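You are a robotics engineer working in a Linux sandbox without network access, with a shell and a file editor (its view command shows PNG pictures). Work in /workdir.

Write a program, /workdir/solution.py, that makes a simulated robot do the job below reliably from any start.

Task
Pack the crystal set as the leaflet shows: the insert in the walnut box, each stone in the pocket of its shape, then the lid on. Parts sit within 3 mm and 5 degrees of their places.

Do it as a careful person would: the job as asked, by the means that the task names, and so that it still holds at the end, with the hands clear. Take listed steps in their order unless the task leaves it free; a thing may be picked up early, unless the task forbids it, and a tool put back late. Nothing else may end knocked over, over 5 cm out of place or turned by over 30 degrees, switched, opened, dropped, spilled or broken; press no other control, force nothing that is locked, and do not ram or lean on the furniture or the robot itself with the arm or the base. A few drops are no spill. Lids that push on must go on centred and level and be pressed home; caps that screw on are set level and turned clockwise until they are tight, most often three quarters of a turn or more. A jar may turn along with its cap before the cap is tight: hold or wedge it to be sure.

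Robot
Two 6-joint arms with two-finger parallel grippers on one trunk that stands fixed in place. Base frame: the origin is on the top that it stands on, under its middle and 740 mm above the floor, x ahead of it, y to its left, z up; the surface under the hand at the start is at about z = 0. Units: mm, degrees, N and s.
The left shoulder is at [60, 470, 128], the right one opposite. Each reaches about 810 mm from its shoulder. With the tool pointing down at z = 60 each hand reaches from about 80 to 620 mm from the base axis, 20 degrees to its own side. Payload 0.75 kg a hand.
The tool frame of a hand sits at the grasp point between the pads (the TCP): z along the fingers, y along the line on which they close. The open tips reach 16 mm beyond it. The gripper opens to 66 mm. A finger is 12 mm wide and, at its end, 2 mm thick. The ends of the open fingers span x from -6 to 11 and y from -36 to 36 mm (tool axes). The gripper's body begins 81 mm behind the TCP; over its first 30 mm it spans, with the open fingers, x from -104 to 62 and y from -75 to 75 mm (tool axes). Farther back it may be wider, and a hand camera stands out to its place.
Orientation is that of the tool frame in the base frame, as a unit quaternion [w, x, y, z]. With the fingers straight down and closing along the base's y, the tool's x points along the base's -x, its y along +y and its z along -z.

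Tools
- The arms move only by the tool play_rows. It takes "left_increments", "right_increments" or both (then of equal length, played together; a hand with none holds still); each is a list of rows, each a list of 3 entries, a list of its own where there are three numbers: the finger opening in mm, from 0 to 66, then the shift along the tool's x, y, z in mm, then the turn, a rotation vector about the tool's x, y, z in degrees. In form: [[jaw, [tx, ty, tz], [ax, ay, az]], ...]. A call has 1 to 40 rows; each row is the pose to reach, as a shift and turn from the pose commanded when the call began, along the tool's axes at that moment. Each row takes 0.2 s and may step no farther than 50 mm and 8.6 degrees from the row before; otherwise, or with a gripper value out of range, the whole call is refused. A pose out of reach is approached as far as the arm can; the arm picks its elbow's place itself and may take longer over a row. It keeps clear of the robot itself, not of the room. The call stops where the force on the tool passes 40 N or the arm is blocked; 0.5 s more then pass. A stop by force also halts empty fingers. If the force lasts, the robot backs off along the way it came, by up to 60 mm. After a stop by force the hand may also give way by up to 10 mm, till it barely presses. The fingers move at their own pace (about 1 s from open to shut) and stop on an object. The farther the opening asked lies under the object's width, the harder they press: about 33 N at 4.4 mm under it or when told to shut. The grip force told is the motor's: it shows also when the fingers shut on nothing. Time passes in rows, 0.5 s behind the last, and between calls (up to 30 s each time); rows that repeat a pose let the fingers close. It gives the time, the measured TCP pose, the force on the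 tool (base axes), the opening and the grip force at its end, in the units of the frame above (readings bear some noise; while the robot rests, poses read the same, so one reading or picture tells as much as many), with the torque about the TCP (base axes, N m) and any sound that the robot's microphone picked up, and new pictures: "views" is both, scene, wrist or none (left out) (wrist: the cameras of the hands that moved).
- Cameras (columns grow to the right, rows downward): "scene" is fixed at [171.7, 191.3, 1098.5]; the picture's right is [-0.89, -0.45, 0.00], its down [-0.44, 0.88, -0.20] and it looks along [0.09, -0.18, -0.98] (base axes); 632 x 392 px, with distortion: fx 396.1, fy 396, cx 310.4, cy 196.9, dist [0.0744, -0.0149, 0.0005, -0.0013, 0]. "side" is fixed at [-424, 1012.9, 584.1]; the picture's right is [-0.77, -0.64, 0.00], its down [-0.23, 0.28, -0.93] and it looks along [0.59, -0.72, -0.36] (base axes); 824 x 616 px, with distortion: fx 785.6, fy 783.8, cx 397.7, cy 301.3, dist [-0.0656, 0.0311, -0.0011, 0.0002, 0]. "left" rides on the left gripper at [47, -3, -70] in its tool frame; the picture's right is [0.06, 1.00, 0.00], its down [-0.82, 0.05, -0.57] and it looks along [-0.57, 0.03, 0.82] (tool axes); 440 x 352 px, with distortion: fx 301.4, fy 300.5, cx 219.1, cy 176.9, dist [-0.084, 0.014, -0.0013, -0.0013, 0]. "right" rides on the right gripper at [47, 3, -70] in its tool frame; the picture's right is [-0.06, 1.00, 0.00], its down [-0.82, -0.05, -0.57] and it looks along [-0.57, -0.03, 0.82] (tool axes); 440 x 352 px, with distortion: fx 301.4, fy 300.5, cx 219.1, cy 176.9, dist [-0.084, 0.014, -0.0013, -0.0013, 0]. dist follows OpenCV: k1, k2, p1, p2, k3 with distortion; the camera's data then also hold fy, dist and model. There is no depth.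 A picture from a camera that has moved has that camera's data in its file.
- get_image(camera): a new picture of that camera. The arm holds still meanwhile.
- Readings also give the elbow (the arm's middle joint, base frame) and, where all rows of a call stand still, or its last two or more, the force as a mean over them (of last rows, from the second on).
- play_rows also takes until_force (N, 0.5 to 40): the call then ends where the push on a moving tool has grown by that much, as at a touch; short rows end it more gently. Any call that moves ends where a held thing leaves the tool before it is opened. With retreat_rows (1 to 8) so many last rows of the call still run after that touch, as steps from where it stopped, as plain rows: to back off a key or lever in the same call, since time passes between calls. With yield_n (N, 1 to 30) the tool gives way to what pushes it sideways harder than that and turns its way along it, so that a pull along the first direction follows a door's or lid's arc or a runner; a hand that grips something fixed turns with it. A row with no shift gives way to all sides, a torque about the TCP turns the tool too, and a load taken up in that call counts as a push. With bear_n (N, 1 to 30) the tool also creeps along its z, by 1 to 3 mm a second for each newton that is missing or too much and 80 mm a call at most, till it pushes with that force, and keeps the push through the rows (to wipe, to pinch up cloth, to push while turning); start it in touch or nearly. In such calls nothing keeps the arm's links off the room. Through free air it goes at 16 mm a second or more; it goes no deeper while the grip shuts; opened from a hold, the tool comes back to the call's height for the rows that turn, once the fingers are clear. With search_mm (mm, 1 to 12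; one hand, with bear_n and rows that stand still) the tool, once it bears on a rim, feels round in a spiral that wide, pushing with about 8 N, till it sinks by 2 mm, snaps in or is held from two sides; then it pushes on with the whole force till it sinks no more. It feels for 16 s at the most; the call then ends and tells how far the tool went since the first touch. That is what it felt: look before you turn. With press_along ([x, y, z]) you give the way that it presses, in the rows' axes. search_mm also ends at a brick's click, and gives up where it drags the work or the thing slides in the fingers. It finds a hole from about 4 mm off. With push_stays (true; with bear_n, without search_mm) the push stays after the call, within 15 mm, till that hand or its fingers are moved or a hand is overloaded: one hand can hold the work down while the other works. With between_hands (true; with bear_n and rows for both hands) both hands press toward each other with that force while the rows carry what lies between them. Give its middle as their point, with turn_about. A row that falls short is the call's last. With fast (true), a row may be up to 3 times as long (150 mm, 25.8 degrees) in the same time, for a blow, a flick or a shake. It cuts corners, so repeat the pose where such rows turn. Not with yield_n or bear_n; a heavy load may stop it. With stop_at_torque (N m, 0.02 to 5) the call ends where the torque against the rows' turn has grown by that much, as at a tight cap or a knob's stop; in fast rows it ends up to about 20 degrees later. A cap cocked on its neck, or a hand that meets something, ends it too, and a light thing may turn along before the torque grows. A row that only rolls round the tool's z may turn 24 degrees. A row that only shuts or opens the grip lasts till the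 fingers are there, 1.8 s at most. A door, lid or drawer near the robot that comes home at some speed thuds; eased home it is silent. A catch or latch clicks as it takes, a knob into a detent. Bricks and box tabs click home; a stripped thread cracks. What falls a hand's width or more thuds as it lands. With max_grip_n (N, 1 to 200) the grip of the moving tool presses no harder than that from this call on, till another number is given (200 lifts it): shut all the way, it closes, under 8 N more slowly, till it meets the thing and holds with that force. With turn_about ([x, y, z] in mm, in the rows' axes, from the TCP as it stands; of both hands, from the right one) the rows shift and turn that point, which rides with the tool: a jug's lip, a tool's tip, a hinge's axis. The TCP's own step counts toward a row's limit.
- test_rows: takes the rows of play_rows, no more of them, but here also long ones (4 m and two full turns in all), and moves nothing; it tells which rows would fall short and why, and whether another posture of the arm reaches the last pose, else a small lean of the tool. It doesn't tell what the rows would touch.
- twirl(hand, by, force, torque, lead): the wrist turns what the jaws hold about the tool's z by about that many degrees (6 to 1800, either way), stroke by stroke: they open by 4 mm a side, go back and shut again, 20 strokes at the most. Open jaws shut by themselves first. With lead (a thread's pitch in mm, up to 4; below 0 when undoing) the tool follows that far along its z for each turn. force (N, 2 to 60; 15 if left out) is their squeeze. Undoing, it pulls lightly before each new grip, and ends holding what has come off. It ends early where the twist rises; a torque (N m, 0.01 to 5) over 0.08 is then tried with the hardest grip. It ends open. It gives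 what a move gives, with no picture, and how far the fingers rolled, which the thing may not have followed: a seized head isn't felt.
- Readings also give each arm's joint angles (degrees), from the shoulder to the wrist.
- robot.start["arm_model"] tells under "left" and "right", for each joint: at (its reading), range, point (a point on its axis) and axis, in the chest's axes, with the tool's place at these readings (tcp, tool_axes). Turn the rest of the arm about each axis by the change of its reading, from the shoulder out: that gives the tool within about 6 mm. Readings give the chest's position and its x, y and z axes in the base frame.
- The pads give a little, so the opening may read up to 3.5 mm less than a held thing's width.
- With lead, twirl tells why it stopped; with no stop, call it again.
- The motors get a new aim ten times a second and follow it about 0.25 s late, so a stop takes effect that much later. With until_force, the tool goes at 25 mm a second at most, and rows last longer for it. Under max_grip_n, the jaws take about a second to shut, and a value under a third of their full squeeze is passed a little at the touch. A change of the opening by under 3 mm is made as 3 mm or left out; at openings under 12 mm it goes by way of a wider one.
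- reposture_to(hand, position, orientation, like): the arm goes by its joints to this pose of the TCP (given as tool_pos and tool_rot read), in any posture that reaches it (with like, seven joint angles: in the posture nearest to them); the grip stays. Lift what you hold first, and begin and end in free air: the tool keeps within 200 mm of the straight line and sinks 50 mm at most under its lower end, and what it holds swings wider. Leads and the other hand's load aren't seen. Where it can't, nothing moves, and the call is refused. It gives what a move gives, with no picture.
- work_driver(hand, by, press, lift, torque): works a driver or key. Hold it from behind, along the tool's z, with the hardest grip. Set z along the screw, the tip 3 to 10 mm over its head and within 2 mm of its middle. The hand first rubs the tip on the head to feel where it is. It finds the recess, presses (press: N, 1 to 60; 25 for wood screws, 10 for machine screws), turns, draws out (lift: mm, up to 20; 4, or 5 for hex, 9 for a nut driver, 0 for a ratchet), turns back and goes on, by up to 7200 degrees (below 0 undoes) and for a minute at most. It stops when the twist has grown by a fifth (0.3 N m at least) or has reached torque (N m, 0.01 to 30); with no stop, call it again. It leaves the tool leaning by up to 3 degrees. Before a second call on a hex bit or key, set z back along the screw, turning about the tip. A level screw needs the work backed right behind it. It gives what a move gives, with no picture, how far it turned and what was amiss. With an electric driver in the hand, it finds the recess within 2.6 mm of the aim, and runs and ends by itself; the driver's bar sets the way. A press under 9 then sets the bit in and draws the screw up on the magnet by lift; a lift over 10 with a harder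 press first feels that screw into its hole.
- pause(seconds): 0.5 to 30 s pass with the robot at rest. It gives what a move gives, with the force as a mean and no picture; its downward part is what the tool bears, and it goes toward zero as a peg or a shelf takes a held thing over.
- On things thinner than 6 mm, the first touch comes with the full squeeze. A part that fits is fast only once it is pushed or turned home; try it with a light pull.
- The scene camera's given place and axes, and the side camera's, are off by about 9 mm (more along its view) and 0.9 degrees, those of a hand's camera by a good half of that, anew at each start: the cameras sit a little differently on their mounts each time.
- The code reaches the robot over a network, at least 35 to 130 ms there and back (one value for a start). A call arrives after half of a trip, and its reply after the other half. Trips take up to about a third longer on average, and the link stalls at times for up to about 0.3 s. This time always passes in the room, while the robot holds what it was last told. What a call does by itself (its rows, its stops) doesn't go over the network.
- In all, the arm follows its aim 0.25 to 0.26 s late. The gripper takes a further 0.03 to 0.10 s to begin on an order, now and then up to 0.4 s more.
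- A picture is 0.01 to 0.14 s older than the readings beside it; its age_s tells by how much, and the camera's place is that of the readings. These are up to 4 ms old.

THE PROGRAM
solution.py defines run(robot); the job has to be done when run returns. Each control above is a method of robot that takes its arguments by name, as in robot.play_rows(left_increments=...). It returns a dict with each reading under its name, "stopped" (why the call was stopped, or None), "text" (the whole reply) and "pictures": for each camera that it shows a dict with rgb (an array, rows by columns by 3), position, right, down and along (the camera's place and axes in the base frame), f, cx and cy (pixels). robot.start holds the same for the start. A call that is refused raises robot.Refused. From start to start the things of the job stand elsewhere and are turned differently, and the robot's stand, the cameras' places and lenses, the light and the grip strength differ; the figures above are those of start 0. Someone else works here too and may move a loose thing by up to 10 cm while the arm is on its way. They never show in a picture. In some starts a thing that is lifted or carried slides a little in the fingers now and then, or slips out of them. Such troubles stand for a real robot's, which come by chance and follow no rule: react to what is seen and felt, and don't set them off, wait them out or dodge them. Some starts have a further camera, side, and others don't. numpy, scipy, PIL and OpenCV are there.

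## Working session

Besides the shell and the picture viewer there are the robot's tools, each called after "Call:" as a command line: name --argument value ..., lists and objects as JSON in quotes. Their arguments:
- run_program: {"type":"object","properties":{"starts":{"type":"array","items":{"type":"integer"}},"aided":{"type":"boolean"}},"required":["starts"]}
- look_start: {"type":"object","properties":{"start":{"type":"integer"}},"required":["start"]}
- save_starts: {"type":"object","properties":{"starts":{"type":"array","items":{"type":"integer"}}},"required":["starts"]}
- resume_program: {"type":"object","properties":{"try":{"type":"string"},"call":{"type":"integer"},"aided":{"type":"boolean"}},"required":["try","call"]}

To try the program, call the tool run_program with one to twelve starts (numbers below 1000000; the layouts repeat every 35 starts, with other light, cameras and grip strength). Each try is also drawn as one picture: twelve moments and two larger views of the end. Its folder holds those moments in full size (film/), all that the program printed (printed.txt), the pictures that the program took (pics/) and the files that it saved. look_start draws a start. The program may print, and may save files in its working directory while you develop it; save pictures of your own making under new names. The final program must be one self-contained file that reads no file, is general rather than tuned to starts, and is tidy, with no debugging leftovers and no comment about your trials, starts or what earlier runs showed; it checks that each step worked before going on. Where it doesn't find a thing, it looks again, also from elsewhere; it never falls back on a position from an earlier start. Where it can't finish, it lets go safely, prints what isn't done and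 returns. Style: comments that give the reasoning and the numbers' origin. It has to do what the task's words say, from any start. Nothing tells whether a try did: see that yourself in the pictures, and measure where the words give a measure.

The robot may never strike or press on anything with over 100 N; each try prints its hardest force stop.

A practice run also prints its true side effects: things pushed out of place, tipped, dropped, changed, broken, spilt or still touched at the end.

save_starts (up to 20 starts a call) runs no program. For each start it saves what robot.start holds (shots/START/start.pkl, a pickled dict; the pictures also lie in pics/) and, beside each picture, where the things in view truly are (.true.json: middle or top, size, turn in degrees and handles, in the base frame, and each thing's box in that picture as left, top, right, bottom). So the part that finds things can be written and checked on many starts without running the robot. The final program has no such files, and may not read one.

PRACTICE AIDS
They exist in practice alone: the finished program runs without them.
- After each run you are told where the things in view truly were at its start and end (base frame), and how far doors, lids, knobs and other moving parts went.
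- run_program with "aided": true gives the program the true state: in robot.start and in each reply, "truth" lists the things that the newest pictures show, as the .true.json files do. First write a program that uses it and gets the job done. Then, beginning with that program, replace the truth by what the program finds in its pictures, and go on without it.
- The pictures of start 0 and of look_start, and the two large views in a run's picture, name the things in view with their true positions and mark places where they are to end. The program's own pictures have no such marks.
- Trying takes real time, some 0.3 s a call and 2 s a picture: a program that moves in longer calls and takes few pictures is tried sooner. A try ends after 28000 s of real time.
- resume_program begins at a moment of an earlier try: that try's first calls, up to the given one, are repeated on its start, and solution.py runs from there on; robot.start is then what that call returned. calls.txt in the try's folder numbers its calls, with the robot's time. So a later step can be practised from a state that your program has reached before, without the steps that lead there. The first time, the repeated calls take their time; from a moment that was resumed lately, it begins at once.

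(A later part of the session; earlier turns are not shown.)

```bash
cd /workdir && cat src/p1_geometry.py src/p2_parts.py src/p3_vision.py
```

```text
"""Pack the crystal set: the insert into the box, each stone into its pocket, the lid on.

The pockets and the box leave only about 1 mm of play, while the arms' readings are off by
several millimetres and degrees. So every picture of a hand's camera is matched against edge
models of the parts and of the fingers, and one Kalman filter learns from these matches both
where the parts are and how the arms and cameras are off. Units are mm, degrees and N.
"""
from itertools import islice, product

import cv2
import numpy as np
from numpy.linalg import inv, norm, solve
from scipy.spatial.transform import Rotation

# ---------------------------------------------------------------------------- geometry


def unit(vectors):
    return vectors / norm(vectors, axis=-1, keepdims=True)


def turn(vector):
    """Rotation matrix of a rotation vector in degrees."""
    return cv2.Rodrigues(np.radians(np.asarray(vector, float)))[0]


def turn_vector(rotation):
    """Rotation vector in degrees; the skew part keeps its precision for tiny turns."""
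    skew = (rotation - rotation.T)[[2, 0, 1], [1, 2, 0]] / 2
    cosine = (np.trace(rotation) - 1) / 2
    if cosine < -0.9:
        return np.degrees(cv2.Rodrigues(rotation)[0].ravel())
    return np.degrees(skew / np.sinc(np.arctan2(norm(skew), cosine) / np.pi))


def pose(position=(0, 0, 0), rotation=np.eye(3)):
    matrix = np.eye(4)
    matrix[:3, :3], matrix[:3, 3] = rotation, position
    return matrix


def shift(x=0.0, y=0.0, z=0.0):
    return pose((x, y, z))


def spin(x=0.0, y=0.0, z=0.0):
    return pose(rotation=turn((x, y, z)))


def twist(step):
    """Pose of a shift and a rotation vector, six numbers in all."""
    return pose(step[:3], turn(step[3:]))


def untwist(matrix):
    return np.r_[matrix[:3, 3], turn_vector(matrix[:3, :3])]


def level(x, y, z, yaw):
    """Pose of something that stands upright."""
    return shift(x, y, z) @ spin(z=yaw)


def heading(matrix):
    return np.degrees(np.arctan2(matrix[1, 0] - matrix[0, 1], matrix[0, 0] + matrix[1, 1]))


def tilt(matrix):
    return np.degrees(np.arccos(np.clip(matrix[2, 2], -1, 1)))


def upright(matrix):
    return level(*matrix[:3, 3], heading(matrix))


def apply(matrix, points):
    return np.asarray(points, float) @ matrix[:3, :3].T + matrix[:3, 3]


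def nearest_rotation(matrix):
    left, _, right = np.linalg.svd(matrix)
    return left @ right


def at_height(outline, z):
    return np.c_[outline, np.full(len(outline), float(z))]


def rectangle(length, width):
    return np.array([[-1, -1], [1, -1], [1, 1], [-1, 1]]) * [length / 2, width / 2]


def regular(corners, *radii):
    """Polygon round the origin, with a corner on +x; the radii take turns."""
    angles = np.arange(corners) * 2 * np.pi / corners
    return np.c_[np.cos(angles), np.sin(angles)] * np.resize(radii, corners)[:, None]


def mirrored(half):
    """Whole outline from its x >= 0 half, which is listed from bottom to top."""
    return np.array(half + [(-x, y) for x, y in half[::-1] if x > 0], float)


def gap(first, second):
    """Distance between the convex hulls of two sets of points in a plane; below 0 they overlap."""
    ways = regular(48, 1).T
    return ((second[:, :2] @ ways).min(0) - (first[:, :2] @ ways).max(0)).max()


def widened(outline, margin):
    """Anticlockwise outline with every side moved outward by the margin."""
    sides = np.roll(outline, -1, 0) - outline
    after = sides[:, ::-1] * [1, -1] / norm(sides, axis=1)[:, None]
    before = np.roll(after, 1, 0)
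    return outline + margin * (before + after) / (1 + (before * after).sum(1))[:, None]


# ---------------------------------------------------------------------------- the arms

# Link lengths are the distances between the joint axes in robot.start["arm_model"].
SHOULDER = {"left": np.array([60.0, 470, 128]), "right": np.array([60.0, -470, 128])}
UPPER_ARM, FOREARM, HAND = np.array([59.5, 0, 300]), 300.0, 199.8
FINGERS_DOWN = spin(y=180)


def forward(side, joints):
    """Tool pose for waist, shoulder, elbow, forearm roll, wrist pitch and hand roll."""
    upper = turn((0, 0, joints[0])) @ turn((0, joints[1], 0))
    fore = upper @ turn((0, joints[2], 0))
    hand = fore @ turn((0, 0, joints[3])) @ turn((0, joints[4], 0)) @ turn((0, 0, joints[5]))
    return pose(SHOULDER[side] + upper @ UPPER_ARM + FOREARM * fore[:, 2] + HAND * hand[:, 2], hand)


def inverse(side, tool):
    """Joints (elbow up) for a tool pose; out of reach they are those of the stretched arm."""
    wrist = tool[:3, 3] - HAND * tool[:3, 2] - SHOULDER[side]
    upper, crank = norm(UPPER_ARM), np.arctan2(UPPER_ARM[0], UPPER_ARM[2])
    bend = np.arccos(np.clip((wrist @ wrist - upper ** 2 - FOREARM ** 2) / (2 * upper * FOREARM), -1, 1))
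    lean = np.arctan2(norm(wrist[:2]), wrist[2]) - np.arctan2(FOREARM * np.sin(bend), upper + FOREARM * np.cos(bend))
    arm = np.degrees([np.arctan2(wrist[1], wrist[0]), lean - crank, bend + crank])
    rest = (turn((0, 0, arm[0])) @ turn((0, arm[1] + arm[2], 0))).T @ tool[:3, :3]
    return np.r_[arm, np.degrees([np.arctan2(rest[1, 2], rest[0, 2]), np.arccos(np.clip(rest[2, 2], -1, 1)),
                                  np.arctan2(rest[2, 1], -rest[2, 0])])]


def reachable(side, tool):
    """Inside the joint ranges with a margin, and away from the stretched elbow and wrist."""
    joints = inverse(side, tool)
    return bool(np.all(joints > [-120, -60, 36, -70, 20, -166]) and np.all(joints < [120, 62, 165, 70, 118, 166]))


def camera_mount(side):
    """The hand camera's place in the tool frame, as the robot's description gives it."""
    sign = 1 if side == "left" else -1
    right, along = np.array([0.06 * sign, 0.998, 0]), np.array([-0.574, 0.034 * sign, 0.818])
    return pose((47, -3 * sign, -70), nearest_rotation(np.c_[right, np.cross(along, right), along]))


# ---------------------------------------------------------------------------- the parts
# Sizes were measured on the set by fitting these outlines to many pictures. A part's frame has
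# its origin in the middle of its underside, x along its length and z up.

BOX_SIZE, BOX_INSIDE, BOX_FLOOR = (296.0, 58.0, 20.0), (286.4, 48.4), 6.0
CRADLE_SIZE, CRADLE_INSIDE = (334.6, 88.6, 8.9), (299.6, 61.6)
INSERT_SIZE, POCKET_PITCH, POCKET_DEPTH, POCKET_PLAY = (284.5, 46.6, 22.0), 40.0, 9.0, 1.0
LID_SIZE, LABEL_SIZE, LABEL_DOTS = (296.0, 58.0, 34.0), (150.5, 36.3), (31.6, -9.5)
TRAY_FLOOR = 4.0
TABLE_COLOUR = np.array([190.0, 172.0, 130.0])      # the pictures are balanced to this
WALNUT_COLOUR = np.array([88.0, 62.0, 46.0])

# In the leaflet's order, which is also that of the pockets along the insert's x. Each entry:
# pocket outline, height of the straight sides, whole height, colour of the top, the angle after
# which the shape repeats, and where flat pads hold it still: the directions of the line between
# them, and that line's y.
STONES = {
    "cube": (rectangle(23.07, 23.07), 21, 21, (205, 100, 82), 90, (0, 90), 0),
    "drop": (mirrored([(0, -14.15), (7.08, -11.89), (11.44, -6.32), (11.58, 0.07), (7.98, 7.43), (1.7, 15.96)]),
             21, 21, (238, 152, 85), 360, (0,), -3),
    "star": (regular(12, 17.39, 10.5), 21, 21, (245, 222, 110), 60, (0, 60, 120), 0),
    "heart": (mirrored([(0, -15.36), (7.73, -8.76), (13.46, -1.48), (15.09, 5.13), (12.21, 11.32), (6.4, 13.09), (0, 9.3)]),
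              21, 21, (135, 208, 140), 360, (0,), 4.5),
    "oval": (mirrored([(2.48, -17.11), (6.78, -13.56), (9.57, -7.49), (10.58, 0), (9.57, 7.49), (6.78, 13.56), (2.48, 17.11)]),
             21, 21, (140, 228, 215), 180, (0,), 0),
    "diamond": (regular(4, 13.27, 18.76), 21, 21, (95, 120, 210), 180, (35.3, 144.7), 0),
    "amethyst": (regular(6, 13.68), 15.7, 28, (148, 105, 192), 60, (30, 90, 150), 0),
}

# A sample of a model's edge: its point, the edge's direction, the normal of the upright face
# that it bounds, and the mix of red, green and blue that rises along that normal, once for when
# the face is turned to the camera and once for when it is turned away.
EDGE = np.dtype([(name, float, 3) for name in ("at", "along", "normal", "facing", "averted")])
LIGHTER, DARKER, HIDDEN = np.full(3, 1 / 3), np.full(3, -1 / 3), np.zeros(3)


def spaced(start, end, step):
    """Points along an edge; its corners are left out, being blurred."""
    length = norm(end - start)
    count = max(1, round((length - 1.4) / step))
    return start + np.outer(0.7 + (np.arange(count) + 0.5) * (length - 1.4) / count, unit(end - start))


def rim(outline, z, facing, averted, step, hollow=False):
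    """Edge samples round an anticlockwise outline."""
    corners, samples = at_height(outline, z), []
    for start, end in zip(corners, np.roll(corners, -1, 0)):
        along = unit(end - start)
        normal = np.cross(along, (0, 0, -1 if hollow else 1))
        samples += [(point, along, normal, facing, averted) for point in spaced(start, end, step)]
    return np.array(samples, EDGE)


def prism(outline, height):
    return np.vstack([at_height(outline, 0), at_height(outline, height)])


class Part:
    """A rigid thing: its shape, its edges and the estimate of its pose.

    The pose is kept relative to its holder, which is an arm, another part or None for the table.
    """

    def __init__(self, name, outline, height, edges):
        self.name, self.outline, self.height, self.edges = name, outline, height, edges
        self.top = height                                   # where its upright sides end
        self.crown = edges                                  # the edges that show when it is packed
        self.corners = prism(outline, height)
        self.belief = self.index = self.base = self.holder = self.home = None
        self.host = self                                    # where it belongs, if anywhere
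        self.packed, self.in_sight, self.presses, self.depth_error, self.look_alikes = False, False, 0, 0.0, []

    def join(self, belief):
        self.belief, self.index = belief, belief.add(np.zeros(6))
        return self

    def belongs(self, host, place, depth, period=360):
        """Its place in the packed set, how deep it sinks into it, and after what turn it fits again."""
        self.host, self.place, self.depth, self.period = host, place, depth, period
        return self

    def put(self, base, spread, holder=None):
        """Starts a new estimate."""
        self.base, self.holder = base, holder
        self.belief.reset(self.index, spread)

    @property
    def unknowns(self):
        return np.r_[self.index, self.holder.unknowns] if self.holder else self.index

    def local(self, state=None):
        return self.base @ twist((self.belief.mean if state is None else state)[self.index])

    def pose(self, state=None):
        return self.holder.pose(state) @ self.local(state) if self.holder else self.local(state)

    def body(self):
        return apply(self.pose(), self.corners)

    def middle(self):
        return apply(self.pose(), (0, 0, self.top / 2))

    def resting(self, place, z):
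        """This pose, raised or lowered till the lowest corner is at z."""
        return shift(z=z - apply(place, self.corners)[:, 2].min()) @ place

    def width(self, grip):
        """Width between the pads of a hand that has this pose in the part's frame."""
        return np.ptp(self.corners @ grip[:3, 1])


def make_cradle():
    """The light frame that is nailed to the table round the box: the one thing that cannot move."""
    outline, top = rectangle(*CRADLE_SIZE[:2]), CRADLE_SIZE[2]
    return Part("cradle", outline, top, np.concatenate([
        rim(rectangle(*CRADLE_INSIDE), top, LIGHTER, HIDDEN, 4), rim(outline, top, DARKER, DARKER, 4)]))


def make_box():
    outline, top = rectangle(*BOX_SIZE[:2]), BOX_SIZE[2]
    return Part("box", outline, top, np.concatenate([
        rim(outline, top, DARKER, LIGHTER, 4), rim(rectangle(*BOX_INSIDE), top, DARKER, DARKER, 4, hollow=True)]))


def pocket_place(number):
    """Pose, in the insert's frame, of a stone that sits in its pocket."""
    return shift(POCKET_PITCH * (number - (len(STONES) - 1) / 2), 0, INSERT_SIZE[2] - POCKET_DEPTH)


def make_insert():
    """Blue less some red lifts the grey insert above table, cradle and walnut alike."""
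    outline, top = rectangle(*INSERT_SIZE[:2]), INSERT_SIZE[2]
    pockets = [rim(entry[0] + pocket_place(number)[:2, 3], top, DARKER, DARKER, 2, hollow=True)
               for number, entry in enumerate(STONES.values())]
    return Part("insert", outline, top, np.concatenate([rim(outline, top, DARKER, (0.5, 0, -1.5), 3)] + pockets))


def make_lid():
    """Walnut is redder than table, cradle and tray; set on the box, the lid shows no lower edge."""
    outline, top, paler = rectangle(*LID_SIZE[:2]), LID_SIZE[2], (-0.6, 0.6, 0.6)
    crown = np.concatenate([rim(outline, top, DARKER, paler, 4), rim(rectangle(*LABEL_SIZE), top, DARKER, DARKER, 2)])
    lid = Part("lid", outline, top, np.concatenate([crown, rim(outline, 0, paler, HIDDEN, 4)]))
    lid.crown = crown
    return lid


class Stone(Part):
    """A stone's own hue sets it off from all else; in the open its top is lighter than its sides."""

    def __init__(self, name):
        pocket, shoulder, height, colour, _, self.grip_lines, self.grip_y = STONES[name]
        outline, hue = widened(pocket, -POCKET_PLAY), colour - np.mean(colour)
        self.colour, self.hue, self.pointed = np.array(colour), unit(hue), height > shoulder
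        # Any end of a prism will do as its top, and any face of the cube; this bounds their tilt.
        self.most_tilt = 180 if self.pointed else 55 if name == "cube" else 90
        bevel = 0.0 if self.pointed else 0.3
        inset = widened(outline, -bevel / 2)
        crown = np.concatenate([rim(inset, shoulder - bevel, HIDDEN, -self.hue, 1),
                                rim(widened(inset, -bevel), shoulder - bevel, DARKER, HIDDEN, 1)])
        super().__init__(name, outline, height, np.concatenate([crown, rim(inset, bevel, -self.hue, HIDDEN, 1.2)]))
        self.crown, self.top, self.corners = crown, shoulder, np.vstack([prism(outline, shoulder), [0, 0, height]])
        # A tenth of a millimetre of blur on an outline this small passes for 1 % of its distance.
        self.depth_error = 0.01

        low, high, apex = at_height(inset, bevel), at_height(inset, shoulder - bevel), np.array([0, 0, height - bevel])
        along = np.roll(low, -1, 0) - low
        sides, roofs = unit(np.cross(along, (0, 0, 1))), unit(np.cross(along, apex - high))
        creases = []                                        # each with its ends and the normals of its two faces
        for i in range(len(low)):
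            creases += [(low[i], low[i] + along[i], (0, 0, -1), sides[i]), (high[i], high[i] + along[i], sides[i], roofs[i])]
            if np.cross(along[i - 1], along[i])[2] > 0:
                creases += [(low[i], high[i], sides[i - 1], sides[i]), (high[i], apex, roofs[i - 1], roofs[i])]
        samples = [((point, unit(end - start), unit(first + second), -self.hue, -self.hue), (first, second))
< truncated lines 332-352 >
...t comes down between the stones."""
    end = np.vstack([FINGER[1:4], (-1.7, 1.7, 16.1), (11, 7.8, 2), (11, 0, 2), (-7, 4, 2), (-7, 0, 2)])
    return [(end + [0, opening / 2, 0]) * [1, sign, 1] for sign in (1, -1)]


def hand_above(opening):
    """The rest of each finger; then the gripper's body, as described, with its camera and wrist."""
    root = np.array([(14, 14, -12), (-12, 14, -12), (-12, 0, -12), (14, 0, -12), (18, 28, -40), (-22, 28, -40)])
    body = [at_height(rectangle(166, 150) - (21, 0), -81), [(64, -22, -58), (64, 22, -58)], at_height(rectangle(70, 70), -HAND)]
    return [(root + [0, opening / 2, 0]) * [1, sign, 1] for sign in (1, -1)] + [np.vstack(body)]


def finger_edges(opening):
    samples = []
    for sign in (1, -1):
        corners = (FINGER + [0, opening / 2, 0]) * [1, sign, 1]
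        for first, shares in ((0, np.linspace(0, 0.95, 20)), (2, np.linspace(0.15, 0.85, 10)), (3, np.linspace(0.04, 1, 30))):
            side = corners[first + 1] - corners[first]
            outward = np.cross(corners[first] - [47, 0, -70], side) * sign
            samples += [(corners[first] + share * side, side / norm(side), outward / norm(outward), LIGHTER, LIGHTER)
                        for share in shares]
    return np.array(samples, EDGE)


# ---------------------------------------------------------------------------- pictures

WAYS = regular(24, 1)       # directions in a picture in which a silhouette's extent is taken


class View:
    """A hand camera's picture, with the joints and the opening at which it was taken."""

    def __init__(self, picture, arm):
        self.arm, self.joints, self.opening = arm, arm.joints, arm.opening
        self.raw = cv2.GaussianBlur(picture["rgb"].astype(np.float32), (0, 0), 0.6)
        self.size = np.array(self.raw.shape[1::-1])
        self.focal = np.array([picture["f"], picture.get("fy", picture["f"])])
        self.centre = np.array([picture["cx"], picture["cy"]])
        self.lens = picture.get("dist", np.zeros(5))
        self.camera = None
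        self.free = np.ones(self.raw.shape[:2], np.uint8)

    @property
    def rgb(self):
        return self.raw * self.arm.balance.astype(np.float32)

    def pixels(self, points):
        """Projects points in the camera's frame, with OpenCV's lens model."""
        x, y = np.moveaxis(np.clip(points[..., :2] / np.maximum(points[..., 2:], 1), -1.6, 1.6), -1, 0)
        k1, k2, p1, p2, k3 = self.lens
        r2 = x * x + y * y
        radial = 1 + r2 * (k1 + r2 * (k2 + r2 * k3))
        return self.centre + self.focal * np.stack([x * radial + 2 * p1 * x * y + p2 * (r2 + 2 * x * x),
                                                    y * radial + p1 * (r2 + 2 * y * y) + 2 * p2 * x * y], -1)

    def cover(self, free, points, margin=3):
        """Clears in a mask the convex silhouette of points given in the camera's frame."""
        # The body is cut off just before the camera and round the picture, where the lens model ends.
        front, back = points[points[:, 2] > 5][:, None], points[points[:, 2] <= 5]
        cuts = front + (back - front) * (front[..., 2:] - 5) / (front[..., 2:] - back[:, 2:])
        points = np.vstack([front[:, 0], cuts.reshape(-1, 3)])
        if len(points) > 2:
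            hull = cv2.convexHull((points[:, :2] / points[:, 2:]).astype(np.float32))
            area, hull = cv2.intersectConvexConvex(hull, rectangle(1.9, 1.6).astype(np.float32))
            if area > 0:
                border = np.linspace(hull[:, 0], np.roll(hull[:, 0], -1, 0), 6, axis=1).reshape(-1, 2)
                border = [self.pixels(at_height(100 * border, 100)).round().astype(np.int32)]
                cv2.fillPoly(free, border, 0)
                cv2.polylines(free, border, True, 0, 2 * margin + 1)

    def hide_fingers(self, mount):
        """Each finger is a wedge on a wide root that fills the picture's lower corner."""
        wedge = np.vstack([FINGER[:4], np.linspace(FINGER[3], (-27.8, 7.2, -55), 6)])
        root = np.array([(15, 13, -12), (15, 45, -12), (15, 80, -12), (-22, 80, -50), (-22, 8, -50)])
        for sign in (1, -1):
            for piece in (wedge, root):
                self.cover(self.free, apply(inv(mount), (piece + [0, self.opening / 2, 0]) * [1, sign, 1]))

    def sample(self, image, pixels, method=cv2.INTER_LINEAR):
        pixels = pixels.astype(np.float32)
        return cv2.remap(image, pixels[..., 0], pixels[..., 1], method, borderMode=cv2.BORDER_CONSTANT)

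    def is_free(self, free, pixels):
        inside = np.all((pixels > 2) & (pixels < self.size - 3), -1)
        spot = np.clip(pixels.round().astype(int), 0, self.size - 1)
        return inside & (free[spot[..., 1], spot[..., 0]] > 0)

    def tangents(self, mask, spot):
        """Outward normals of the planes through the camera that touch a stone-sized patch near the spot."""
        mask = cv2.morphologyEx((mask * self.free).astype(np.uint8), cv2.MORPH_OPEN, np.ones((3, 3)))
        _, labels, stats, middles = cv2.connectedComponentsWithStats(mask)
        point = apply(inv(self.camera), spot)
        scale = self.focal[0] / point[2]
        # From any side a stone covers 400 to 1000 square millimetres.
        areas = stats[:, cv2.CC_STAT_AREA] / scale ** 2
        merits = areas * (areas < 1300) * np.exp(-(norm(middles - self.pixels(point), axis=1) / scale / 40) ** 2)
        if not merits.max() > 80:
            return None
        pixels = (np.argwhere(labels == merits.argmax())[:, None, ::-1] - self.centre) / self.focal
        rays = cv2.undistortPoints(pixels, np.eye(3), np.array(self.lens))[:, 0]
        # From any side a stone is 25 to 35 mm across on average; sheen may wash a whole face out.
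        whole = 23 < np.ptp(rays @ WAYS.T, axis=0).mean() * point[2] < 44
        return unit(np.c_[WAYS, -(rays @ WAYS.T).max(0)]) @ self.camera[:3, :3].T if whole else None

    def coverage(self, place, part):
        """How well the picture shows a part at this place: the share in view, over its distance."""
        points = apply(inv(self.camera) @ place, part.edges["at"])
        return (self.is_free(self.free, self.pixels(points)) & (points[:, 2] > 20)).mean() ** 3 / norm(points.mean(0))


class EdgeSearch:
    """Looks across each visible sample of a model for the picture's edge of the right contrast."""

    def __init__(self, view, image, free, edges, placed, reach):
        sight = inv(placed)[:3, 3] - edges["at"]
        facing = (sight * edges["normal"]).sum(1) / norm(sight, axis=1)
        contrast = np.where(facing[:, None] > 0, edges["facing"], edges["averted"])
        # A face seen at a grazing angle is too thin to tell its two edges apart.
        opposed = (edges["facing"] * edges["averted"]).sum(1) < -0.01
        grazing = (facing > -0.15 * opposed) & (facing < 0.08) & (edges["facing"] != edges["averted"]).any(1)
        points = apply(placed, edges["at"])
        seen = contrast.any(1) & ~grazing & (points[:, 2] > 20) & view.is_free(free, view.pixels(points))
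        edges, contrast, points = edges[seen], contrast[seen], points[seen]
        self.edges, self.count = edges, len(edges)
        self.slopes, self.offsets, self.weights = np.zeros((0, 6)), np.zeros(0), np.zeros(0)
        if not self.count:
            return
        self.pixels = view.pixels(points)
        flow = np.stack([view.pixels(points + 0.01 * axis) - self.pixels for axis in placed[:3, :3].T], -1) / 0.01
        tangent = np.einsum("nij,nj->ni", flow, edges["along"])
        tangent /= norm(tangent, axis=1)[:, None] + 1e-9
        across = tangent[:, ::-1] * [-1, 1]
        across *= np.sign(np.einsum("ni,nij,nj->n", across, flow, edges["normal"]))[:, None]
        pull = np.einsum("ni,nij->nj", across, flow)
        self.across, self.slopes = across, np.c_[pull, np.radians(np.cross(edges["at"], pull))]

        steps = np.arange(-reach - 1, reach + 1.1, 0.5)
        line = self.pixels[:, None] + steps[:, None] * across[:, None]
        profile = sum(view.sample(image, line + side * tangent[:, None], cv2.INTER_CUBIC) for side in (-0.7, 0, 0.7)) / 3
        rise = np.einsum("nsc,nc->ns", profile[:, 2:] - profile[:, :-2], contrast)
        before, middle, after = rise[:, :-2], rise[:, 1:-1], rise[:, 2:]
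        peaks = (middle >= before) & (middle > after) & view.is_free(free, line[:, 2:-2])
        best = (np.where(peaks, middle, 0) * np.exp(-0.5 * (steps[2:-2] / reach) ** 2)).argmax(1)
        pick = np.arange(self.count), best
        bulge = np.minimum(before[pick] - 2 * middle[pick] + after[pick], -1e-6)
        self.offsets = steps[2:-2][best] + np.clip(0.25 * (before[pick] - after[pick]) / bulge, -0.5, 0.5)
        # The cameras' grain gives rises of about 2 levels a pixel; from 10 on an edge is sharp.
        self.weights = np.where(peaks[pick], np.clip((middle[pick] - 2) / 8, 0, 1), 0)

    def matched(self, step):
        """Which samples have an edge within a pixel of where this step puts them."""
        return (self.weights > 0) & (abs(self.offsets - self.slopes @ step) < 1)


class Plan:
    """Pictures merged into a map of one horizontal plane, in the axes of a given frame."""

    def __init__(self, views, frame, half_size, cell):
        self.frame, self.cell = frame, cell
        self.xs, self.ys = (np.arange(-half, half + cell / 2, cell) for half in half_size)
        grid = np.stack([*np.meshgrid(self.xs, self.ys), np.zeros((len(self.ys), len(self.xs)))], -1)
        total, weight = 0, 0
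        for view in views:
            points = apply(inv(view.camera) @ frame, grid)
            pixels = view.pixels(points)
            # The nearest picture counts most, as it is the sharpest.
            share = (view.is_free(view.free, pixels) & (points[..., 2] > 20)) * (300 / norm(points, axis=-1)) ** 6
            total, weight = total + view.sample(view.rgb, pixels) * share[..., None], weight + share
        self.seen = weight > 0
        self.rgb = (total / np.maximum(weight, 1e-12)[..., None]).astype(np.float32)

    def matches(self, likeness, regions, yaws, count=1, apart=60):
        """Best places of a pattern, as (score, pose), the best first.

        likeness runs from 0 to 1. A region is (outline, hole or None, weight); the score sums
        weight times its mean likeness, taken from -1 to 1, with 0 where nothing was seen.
        """
        evidence = ((2 * likeness - 1) * self.seen).astype(np.float32)
        radius = int(max(norm(outline, axis=1).max() for outline, _, _ in regions) / self.cell) + 2
        best, best_yaw = np.full(evidence.shape, -np.inf, np.float32), np.zeros(evidence.shape)
        for yaw in yaws:
            kernel = 0
            for outline, hole, weight in regions:
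                mask = np.zeros((2 * radius + 1,) * 2, np.uint8)
                for polygon, value in ((outline, 255), (hole, 0)):
                    if polygon is not None:
                        corners = (polygon @ turn((0, 0, yaw))[:2, :2].T / self.cell + radius) * 16
                        cv2.fillPoly(mask, [corners.round().astype(np.int32)], value, cv2.LINE_AA, 4)
                kernel = kernel + mask * np.float32(weight / mask.sum())
            score = cv2.filter2D(evidence, -1, kernel, borderType=cv2.BORDER_CONSTANT)
            best_yaw[score > best] = yaw
            best = np.maximum(best, score)
        found = []
        for _ in range(count):
            row, column = np.unravel_index(best.argmax(), best.shape)
            found.append((best[row, column], self.frame @ level(self.xs[column], self.ys[row], 0, best_yaw[row, column])))
            cv2.circle(best, (int(column), int(row)), int(apart / self.cell), -9, -1)
        return found


def ramp(value, low, high):
    return np.clip((value - low) / (high - low), 0, 1)


def walnut_likeness(rgb):
    """Walnut is dark and redder than green; the table is light, tray and robot are grey."""
    red, green, _ = np.moveaxis(rgb + 1, -1, 0)
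    return ramp(green / TABLE_COLOUR[1], 0.8, 0.66) * ramp(red / green, 1.06, 1.16)


def grey_likeness(rgb):
    """The insert has no tint, unlike the table, and is far lighter than tray and robot."""
    red, green, blue = np.moveaxis(rgb + 1, -1, 0)
    return ramp(blue / red, 0.76, 0.86) * ramp(blue / red, 1.3, 1.15) * ramp(green / TABLE_COLOUR[1], 0.36, 0.5)


def hue_likeness(rgb, stone):
    """Red, orange and yellow lie only 25 degrees apart; the other hues have more room."""
    chroma = rgb - rgb.mean(-1, keepdims=True)
    error = np.degrees(np.arccos(np.clip(chroma @ stone.hue / (norm(chroma, axis=-1) + 1e-6), -1, 1)))
    leeway = 20 if stone.hue[0] > 0.4 else 30
    return ramp(error, leeway, 0.6 * leeway)


def stone_likeness(plan, stone):
    """The stone's hue, and clearly more of it than in the 70 mm of ground round about."""
    strength = plan.rgb @ stone.hue
    ground = cv2.medianBlur(np.clip(np.where(plan.seen, strength, 40), 0, 255).astype(np.uint8), int(35 / plan.cell) * 2 + 1)
    return hue_likeness(plan.rgb, stone) * ramp(strength - ground, 12, 28)


def stone_mask(rgb, stone):
    """Lit or in shade, a stone is more saturated in its hue than table, walnut and greys are."""
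    def saturation(colour):
        return colour @ stone.hue / (colour.mean(-1) + 5)

    ground = max(saturation(TABLE_COLOUR), saturation(WALNUT_COLOUR), 0)
    return (hue_likeness(rgb, stone) > 0) & (saturation(rgb) > 0.7 * ground + 0.3 * saturation(stone.colour))


def poses_within(stone, views, tangents, count=40):
    """Poses in which a stone best fills its silhouettes, whichever way up it lies."""
    normals = np.vstack(tangents)
    offsets = np.concatenate([planes @ view.camera[:3, 3] for view, planes in zip(views, tangents)])
    # For a given turn the rest is linear: the place, each camera's sideways error, and the blur.
    design = np.c_[normals, np.kron(np.eye(len(views)), 0.5 * WAYS), np.full(len(normals), 0.2)]
    solver = solve(design.T @ design + 0.1 * np.diag(np.arange(design.shape[1]) > 2), design.T)

    def place(turns):
        rests = offsets - (normals @ turns @ stone.corners.T).max(-1)
        fits = rests @ solver.T
        for _ in range(3):                                  # sheen or a neighbour may cut a patch short
            fits += np.clip(rests - fits @ design.T, -0.7, 0.7) @ solver.T
        return np.log1p(((rests - fits @ design.T) / 0.5) ** 2).mean(-1), fits[..., :3]

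    chance = np.random.default_rng(0)
    turns = Rotation.from_quat(chance.normal(size=(8000, 4))).as_matrix()
    turns = turns[turns[:, 2, 2] > np.cos(np.radians(stone.most_tilt))]
    turns = turns[np.argsort(place(turns)[0])[:count]]
    for spread in (6, 4, 2, 1):
        tries = Rotation.from_rotvec(np.vstack([np.zeros(3), chance.normal(0, np.radians(spread), (24, 3))])).as_matrix()
        turns = np.array([(tries @ one)[place(tries @ one)[0].argmin()] for one in turns])
    return [pose(position, one) for position, one in zip(place(turns)[1], turns)]
```

```bash
cd /workdir && sed -n 165,200p src/p2_parts.py; cat src/p4_belief.py src/p5_arm.py
```

```text
        low, high, apex = at_height(inset, bevel), at_height(inset, shoulder - bevel), np.array([0, 0, height - bevel])
        along = np.roll(low, -1, 0) - low
        sides, roofs = unit(np.cross(along, (0, 0, 1))), unit(np.cross(along, apex - high))
        creases = []                                        # each with its ends and the normals of its two faces
        for i in range(len(low)):
            creases += [(low[i], low[i] + along[i], (0, 0, -1), sides[i]), (high[i], high[i] + along[i], sides[i], roofs[i])]
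            if np.cross(along[i - 1], along[i])[2] > 0:
                creases += [(low[i], high[i], sides[i - 1], sides[i]), (high[i], apex, roofs[i - 1], roofs[i])]
        samples = [((point, unit(end - start), unit(first + second), -self.hue, -self.hue), (first, second))
                   for start, end, first, second in creases for point in spaced(start, end, 1.2)]
        self.creases, self.faces = np.array([sample for sample, _ in samples], EDGE), np.array([faces for _, faces in samples])

    def silhouette(self, eye):
        """The edges between a face that an eye in the stone's frame sees and one that it does not."""
        edges = self.creases[(np.einsum("nfi,ni->nf", self.faces, eye - self.creases["at"]) > 0).sum(1) == 1]
        # Those seen against the stone's own points or lobes do not stand out.
        sight = (edges["at"] + 0.8 * edges["normal"])[:, None] + np.linspace(-24, 24, 33)[:, None] * unit(edges["at"] - eye)[:, None]
        across, border = sight @ (1, 1j, 0), self.crown["at"] @ (1, 1j, 0)
        inside = abs(across) < np.interp(np.angle(across), np.angle(border), abs(border), period=2 * np.pi)
        return edges[~(inside & (sight[..., 2] > 0.5) & (sight[..., 2] < self.top - 0.5)).any(1)]


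# Corners of a finger's silhouette in the tool frame (y counted from its pad), triangulated from
# pictures at several openings: back of the finger, the tip's three corners, the inner edge's root.
FINGER = np.array([(13.9, 13.9, -12), (8.2, 1.7, 16.1), (8.2, 0, 16.1), (-1.7, -0.1, 16.1), (-22.3, 5.7, -40)])
FINGER_TIP, FINGER_MIDDLE = 16.1, 2.5


def finger_ends(opening):
    """The last 14 mm of each finger, which is what comes down between the stones."""
    end = np.vstack([FINGER[1:4], (-1.7, 1.7, 16.1), (11, 7.8, 2), (11, 0, 2), (-7, 4, 2), (-7, 0, 2)])
    return [(end + [0, opening / 2, 0]) * [1, sign, 1] for sign in (1, -1)]


def hand_above(opening):
    """The rest of each finger; then the gripper's body, as described, with its camera and wrist."""
# ---------------------------------------------------------------------------- the estimate


class Belief:
    """One extended Kalman filter over the arms' errors and the parts' poses."""

    def __init__(self):
        self.mean, self.cov = np.zeros(0), np.zeros((0, 0))

    def add(self, spread):
        """Appends unknowns that are zero give or take the spread; returns their indices."""
        index = len(self.mean) + np.arange(len(spread))
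        self.mean, self.cov = np.pad(self.mean, (0, len(spread))), np.pad(self.cov, (0, len(spread)))
        self.reset(index, spread)
        return index

    def reset(self, index, spread):
        self.mean[index], self.cov[index, :], self.cov[:, index] = 0, 0, 0
        self.loosen(index, spread)

    def loosen(self, index, spread):
        self.cov[index, index] += np.square(spread)

    def fade(self, index, spread, keep):
        """Lets an error of the given spread keep only a share of its value, and renews the rest."""
        self.mean[index] *= keep
        self.cov[index, :] *= keep
        self.cov[:, index] *= keep
        self.loosen(index, np.array(spread) * np.sqrt(1 - keep ** 2))

    def match(self, view, image, free, edges, predict, index, reaches, guess=None, depth_error=0.0):
        """Fits a model to a picture without changing the belief yet.

        predict gives the model's pose in the camera's frame for a state, and index lists the
        unknowns that it depends on. The search starts at the guessed pose, if there is one,
        and narrows over reaches, in pixels. depth_error is the share of the distance that the
        model's apparent size leaves in doubt.
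        """
        # What blur and the model's own errors leave unknown however many samples agree.
        floor = np.diag(np.square([0.08, 0.08, 0.15, 0.05, 0.05, 0.03]))
        state = self.mean.copy()
        sight = depth_error * inv(predict(state))[:3, 3]
        floor[:3, :3] += np.outer(sight, sight)
        slack = np.zeros(6) if guess is None else untwist(inv(predict(state)) @ guess)
        for reach in reaches:
            placed = predict(state)
            back, slopes = inv(placed), np.zeros((6, len(state)))
            for unknown in index:
                nudged = state.copy()
                nudged[unknown] += 0.01
                slopes[:, unknown] = untwist(back @ predict(nudged)) / 0.01
            search = EdgeSearch(view, image, free, edges, placed @ twist(slack), reach)
            link = self.cov @ slopes.T
            spread = slopes @ link + floor
            expected, step = slopes @ (self.mean - state) - slack, np.zeros(6)
            for tolerance in np.maximum(reach * 0.6 ** np.arange(6), 0.5):
                misses = (search.offsets - search.slopes @ step) / tolerance
                # A sample is good to 0.6 px; those that miss by more than the tolerance drop out.
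                weights = search.weights / (1 + misses ** 2) ** 2 / 0.6 ** 2
                knowledge = search.slopes.T @ (weights[:, None] * search.slopes)
                gain = inv(np.eye(6) + knowledge @ spread)
                pull = gain @ (search.slopes.T @ (weights * search.offsets) - knowledge @ expected)
                step = expected + spread @ pull
            state, slack = self.mean + link @ pull, floor @ pull
        shrink = link @ gain @ knowledge @ link.T
        return Match(search, search.matched(step), predict(state) @ twist(slack), state, self.cov - (shrink + shrink.T) / 2, pull, spread)

    def accept(self, match):
        self.mean, self.cov = match.mean, match.cov


class Match:
    """A fit, and the measures by which it is judged."""

    def __init__(self, search, matched, placed, mean, cov, pull, spread):
        self.search, self.matched, self.placed, self.mean, self.cov = search, matched, placed, mean, cov
        self.count = int(matched.sum())
        self.share = self.count / max(search.count, 1)
        self.surprise = np.sqrt(pull @ spread @ pull)       # how many sigmas it moves the belief
        # The share of agreement in the worst direction: a long part that has slid along its
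        # length still matches on most of its outline, but not at its ends.
        agreed, visible = (rows.T @ rows + inv(spread) for rows in (search.slopes[matched], search.slopes))
        self.support = np.linalg.eigvals(solve(visible, agreed)).real.min()

    def merit(self):
        return self.count * (1 + self.support)


# ---------------------------------------------------------------------------- one arm

OPEN = 66.0
TRAVEL, CARRY, SLOW = 36.0, 22.0, 8.0       # top speeds in mm a row; the robot allows 50


def hand_pose(x, y, z, yaw, pitch=0.0):
    """Fingers down and the camera looking toward yaw; a pitch makes it look more steeply down."""
    return level(x, y, z, yaw) @ FINGERS_DOWN @ spin(y=pitch)


def aimed_at(point, distance, yaw, pitch=0.0):
    """Hand pose that has the point in the clear middle of the picture, between the fingertips."""
    return hand_pose(*point, yaw, pitch) @ shift(-47 + 0.42 * distance, 0, 70 - 0.91 * distance)


class Arm:
    """Moves one arm by its true (estimated) tool pose, allowing for its soft, sticky joints."""

    # What constant joint offsets leave unexplained; it changes as the arm moves on.
    WOBBLE = (0.5, 0.5, 0.4, 0.12, 0.12, 0.12)
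    # Spreads as the description gives them: degrees in the joints, millimetres in the mount.
    OFFSETS, MOUNT_ERROR = (1, 1, 1.2, 2.5, 2.5, 3), (4, 4, 7, 0.35, 0.35, 0.35)

    def __init__(self, robot, side, belief):
        self.robot, self.side, self.belief = robot, side, belief
        self.sign = 1 if side == "left" else -1
        self.offsets, self.mount_error, self.wobble = map(belief.add, (self.OFFSETS, self.MOUNT_ERROR, self.WOBBLE))
        self.unknowns = np.r_[self.offsets, self.mount_error, self.wobble]
        self.balance, self.nominal_mount = np.ones(3), camera_mount(side)
        # Reading less command after a joint has turned down (row 0) or up (row 1); learned in use.
        self.lag = np.array([[0.1, 1.3, 0.5, 0.15, 0.2, 0.2], [-0.1, -0.6, -0.3, -0.15, -0.2, -0.2]])
        self.jaw, self.stopped = OPEN, None
        self.read(robot.start)
        self.command = self.joints.copy()

    def read(self, reply):
        """The joints read to 0.1 degrees; the tool's pose, good to 0.1 mm, refines them."""
        self.reply, self.opening, self.force = reply, reply[self.side + "_grip_width"], np.array(reply[self.side + "_force"])
        joints = np.delete(reply[self.side + "_joint angles"], 2) * np.array([-self.sign, 1, 1, -self.sign, 1, -self.sign])
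        w, *axis = reply[self.side + "_tool_rot"]
        told = pose(reply[self.side + "_tool_pos"], turn(np.degrees(2 * np.arctan2(norm(axis), w)) * np.array(axis) / norm(axis)))
        tool, trust = forward(self.side, joints), 1 / np.array([0.1, 0.1, 0.1, 0.04, 0.04, 0.04])
        slopes = np.array([untwist(inv(tool) @ forward(self.side, joints + 0.01 * one)) / 0.01 for one in np.eye(6)]).T
        self.joints = joints + np.linalg.lstsq(np.vstack([slopes * trust[:, None], np.eye(6) / 0.035]),
                                               np.r_[untwist(inv(tool) @ told) * trust, np.zeros(6)], rcond=None)[0]

    def pose(self, state=None, joints=None):
        state = self.belief.mean if state is None else state
        return forward(self.side, (self.joints if joints is None else joints) + state[self.offsets]) @ twist(state[self.wobble])

    def mount(self, state=None):
        return self.nominal_mount @ twist((self.belief.mean if state is None else state)[self.mount_error])

    def camera(self, state=None, joints=None):
        return self.pose(state, joints) @ self.mount(state)

    def joints_for(self, tool):
        """The joint readings at which the tool truly has this pose."""
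        state = self.belief.mean
        return inverse(self.side, tool @ inv(twist(state[self.wobble]))) - state[self.offsets]

    def can_reach(self, tool):
        return reachable(self.side, forward(self.side, self.joints_for(tool))) and reachable(self.side, tool)

    def outward(self, point):
        """Heading from the shoulder to a point: there the hand's roll is in its middle."""
        x, y = np.subtract(point[:2], SHOULDER[self.side][:2])
        return np.degrees(np.arctan2(y, x))

    def between(self, first, last, pace):
        """Joints along the tool's straight way between two postures, starting and ending softly."""
        start, end = forward(self.side, first), forward(self.side, last)
        # The hand cannot roll past half a turn, so the joints say which way round it goes.
        swing = (last[0] - last[5]) - (first[0] - first[5])
        rest = turn_vector((turn((0, 0, swing)) @ start[:3, :3]).T @ end[:3, :3])
        way = end[:3, 3] - start[:3, 3]
        angle = norm(turn_vector(turn((0, 0, swing / 20)) @ start[:3, :3] @ turn(rest / 20) @ start[:3, :3].T)) * 20
        count = int(np.ceil(1.35 * max(norm(way) / pace, angle / min(8.0, 0.3 * pace), 0.01)))
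        time = np.arange(1, count + 1) / count
        return [inverse(self.side, pose(start[:3, 3] + share * way, turn((0, 0, share * swing)) @ start[:3, :3] @ turn(share * rest)))
                for share in 0.4 * time + 0.6 * (1 - np.cos(np.pi * time)) / 2]

    def play(self, commands, look=False, **options):
        """Commands these joints, one set a row; returns the picture at the end if asked to look."""
        before, poses = self.pose(), [forward(self.side, self.command)]
        for joints in commands + commands[-1:] * look:      # a still row lets the picture catch up
            last, step = poses[-1], untwist(inv(poses[-1]) @ forward(self.side, joints))
            rows = int(max(norm(step[:3]) / 49, norm(step[3:]) / 8.5)) + 1
            poses += [last @ twist(step * (row + 1) / rows) for row in range(rows)]
        while len(poses) > 1:
            # Rows are turns from the call's first pose: 20 of them stay under half a turn.
            steps, poses = [untwist(inv(poses[0]) @ one) for one in poses[1:21]], poses[min(20, len(poses) - 1):]
            rows = [[float(self.jaw), step[:3].tolist(), step[3:].tolist()] for step in steps]
            self.read(self.robot.play_rows(**{self.side + "_increments": rows},
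                                           views="wrist" if look and len(poses) == 1 else "none", **options))
            self.stopped = self.reply["stopped"] or "out of reach" in self.reply["text"]
            # After a stop the robot goes on from where the arm is.
            self.command = self.joints.copy() if self.stopped else inverse(self.side, poses[0])
            if self.stopped:
                break
        gone = untwist(inv(before) @ self.pose())
        self.belief.fade(self.wobble, self.WOBBLE, 0.98 * np.exp(-norm(gone[:3]) / 200 - norm(gone[3:]) / 90))
        if look:
            pictures = self.reply["pictures"] or self.robot.get_image(camera=self.side)["pictures"]
            view = View(pictures[self.side], self)
            view.camera = self.camera()
            view.hide_fingers(self.mount())
            return view
        return None

    def stay(self, jaw=None, rows=1, look=False, **options):
        self.jaw = self.jaw if jaw is None else jaw
        return self.play([self.command] * rows, look, **options)

    def relax(self):
        """Stops pushing: the command goes to where each joint is held by its friction alone."""
        self.play([self.joints - self.lag.mean(0)])

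    def go(self, *targets, pace=TRAVEL, jaw=None, look=False, **options):
        """Moves through true tool poses along straight lines."""
        self.jaw = self.jaw if jaw is None else jaw
        path, commands, lag = [self.joints], [], self.joints - self.command
        for target in targets:
            path += self.between(path[-1], self.joints_for(target), pace)
        for step, joints in zip(np.diff(path, axis=0), path[1:]):
            # Each joint trails by its friction, which builds up within about 0.1 degrees of turn.
            full = np.where(step > 0, self.lag[1], self.lag[0])
            lag = full + (lag - full) * np.exp(-abs(step) / 0.1)
            commands.append(joints - lag)
        view = self.play(commands, look, **options)
        if not self.stopped and self.force[2] < 5:
            for joint in np.flatnonzero((abs(path[-1] - path[max(0, len(path) - 4)]) > 0.7) & (abs(lag - full) < 0.05)):
                self.lag[int(step[joint] > 0), joint] += 0.4 * np.clip(self.joints[joint] - path[-1][joint], -0.7, 0.7)
        return view

    def nudge(self, step, point):
        """Adds a shift, and a turn about a point of the tool, to the command; both in base axes.

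        Repeated with what is still amiss, this winds up the joints until they overcome friction.
        """
        command = forward(self.side, self.command)
        pivot = pose(point - self.pose()[:3, 3] + command[:3, 3])
        self.play([inverse(self.side, pivot @ twist(step) @ inv(pivot) @ command)])

    def see_fingers(self, view):
        """The fingers' outline in the picture shows how the camera sits on the hand."""
        # The mount is least sure along the view, so the search starts from three depths.
        match = max((self.belief.match(view, view.raw, np.ones_like(view.free), finger_edges(view.opening),
                                       lambda state: inv(self.mount(state)), self.mount_error, (reach, 14, 8, 4, 2, 2),
                                       shift(z=depth) @ inv(self.mount()))
                     for reach, depth in ((14, 0), (30, 0), (22, -9), (22, 9))), key=lambda match: match.count)
        if match.share < 0.75 or match.count < 50 or match.surprise > 6:
            return False
        self.belief.accept(match)
        view.camera, view.free[:] = self.camera(joints=view.joints), 1
        view.hide_fingers(self.mount())
        return True

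    def balance_colours(self, view):
        """Takes the picture's commonest tint, that of the table, for the known one."""
        pixels = view.raw[view.free > 0][::7] + 1
        tint = np.log(pixels[:, 0] / pixels[:, 2])
        table = pixels[(abs(tint - np.median(tint)) < 0.1) & (pixels[:, 1] > np.percentile(pixels[:, 1], 30))]
        self.balance = TABLE_COLOUR / np.median(table if len(table) else pixels, 0)
```

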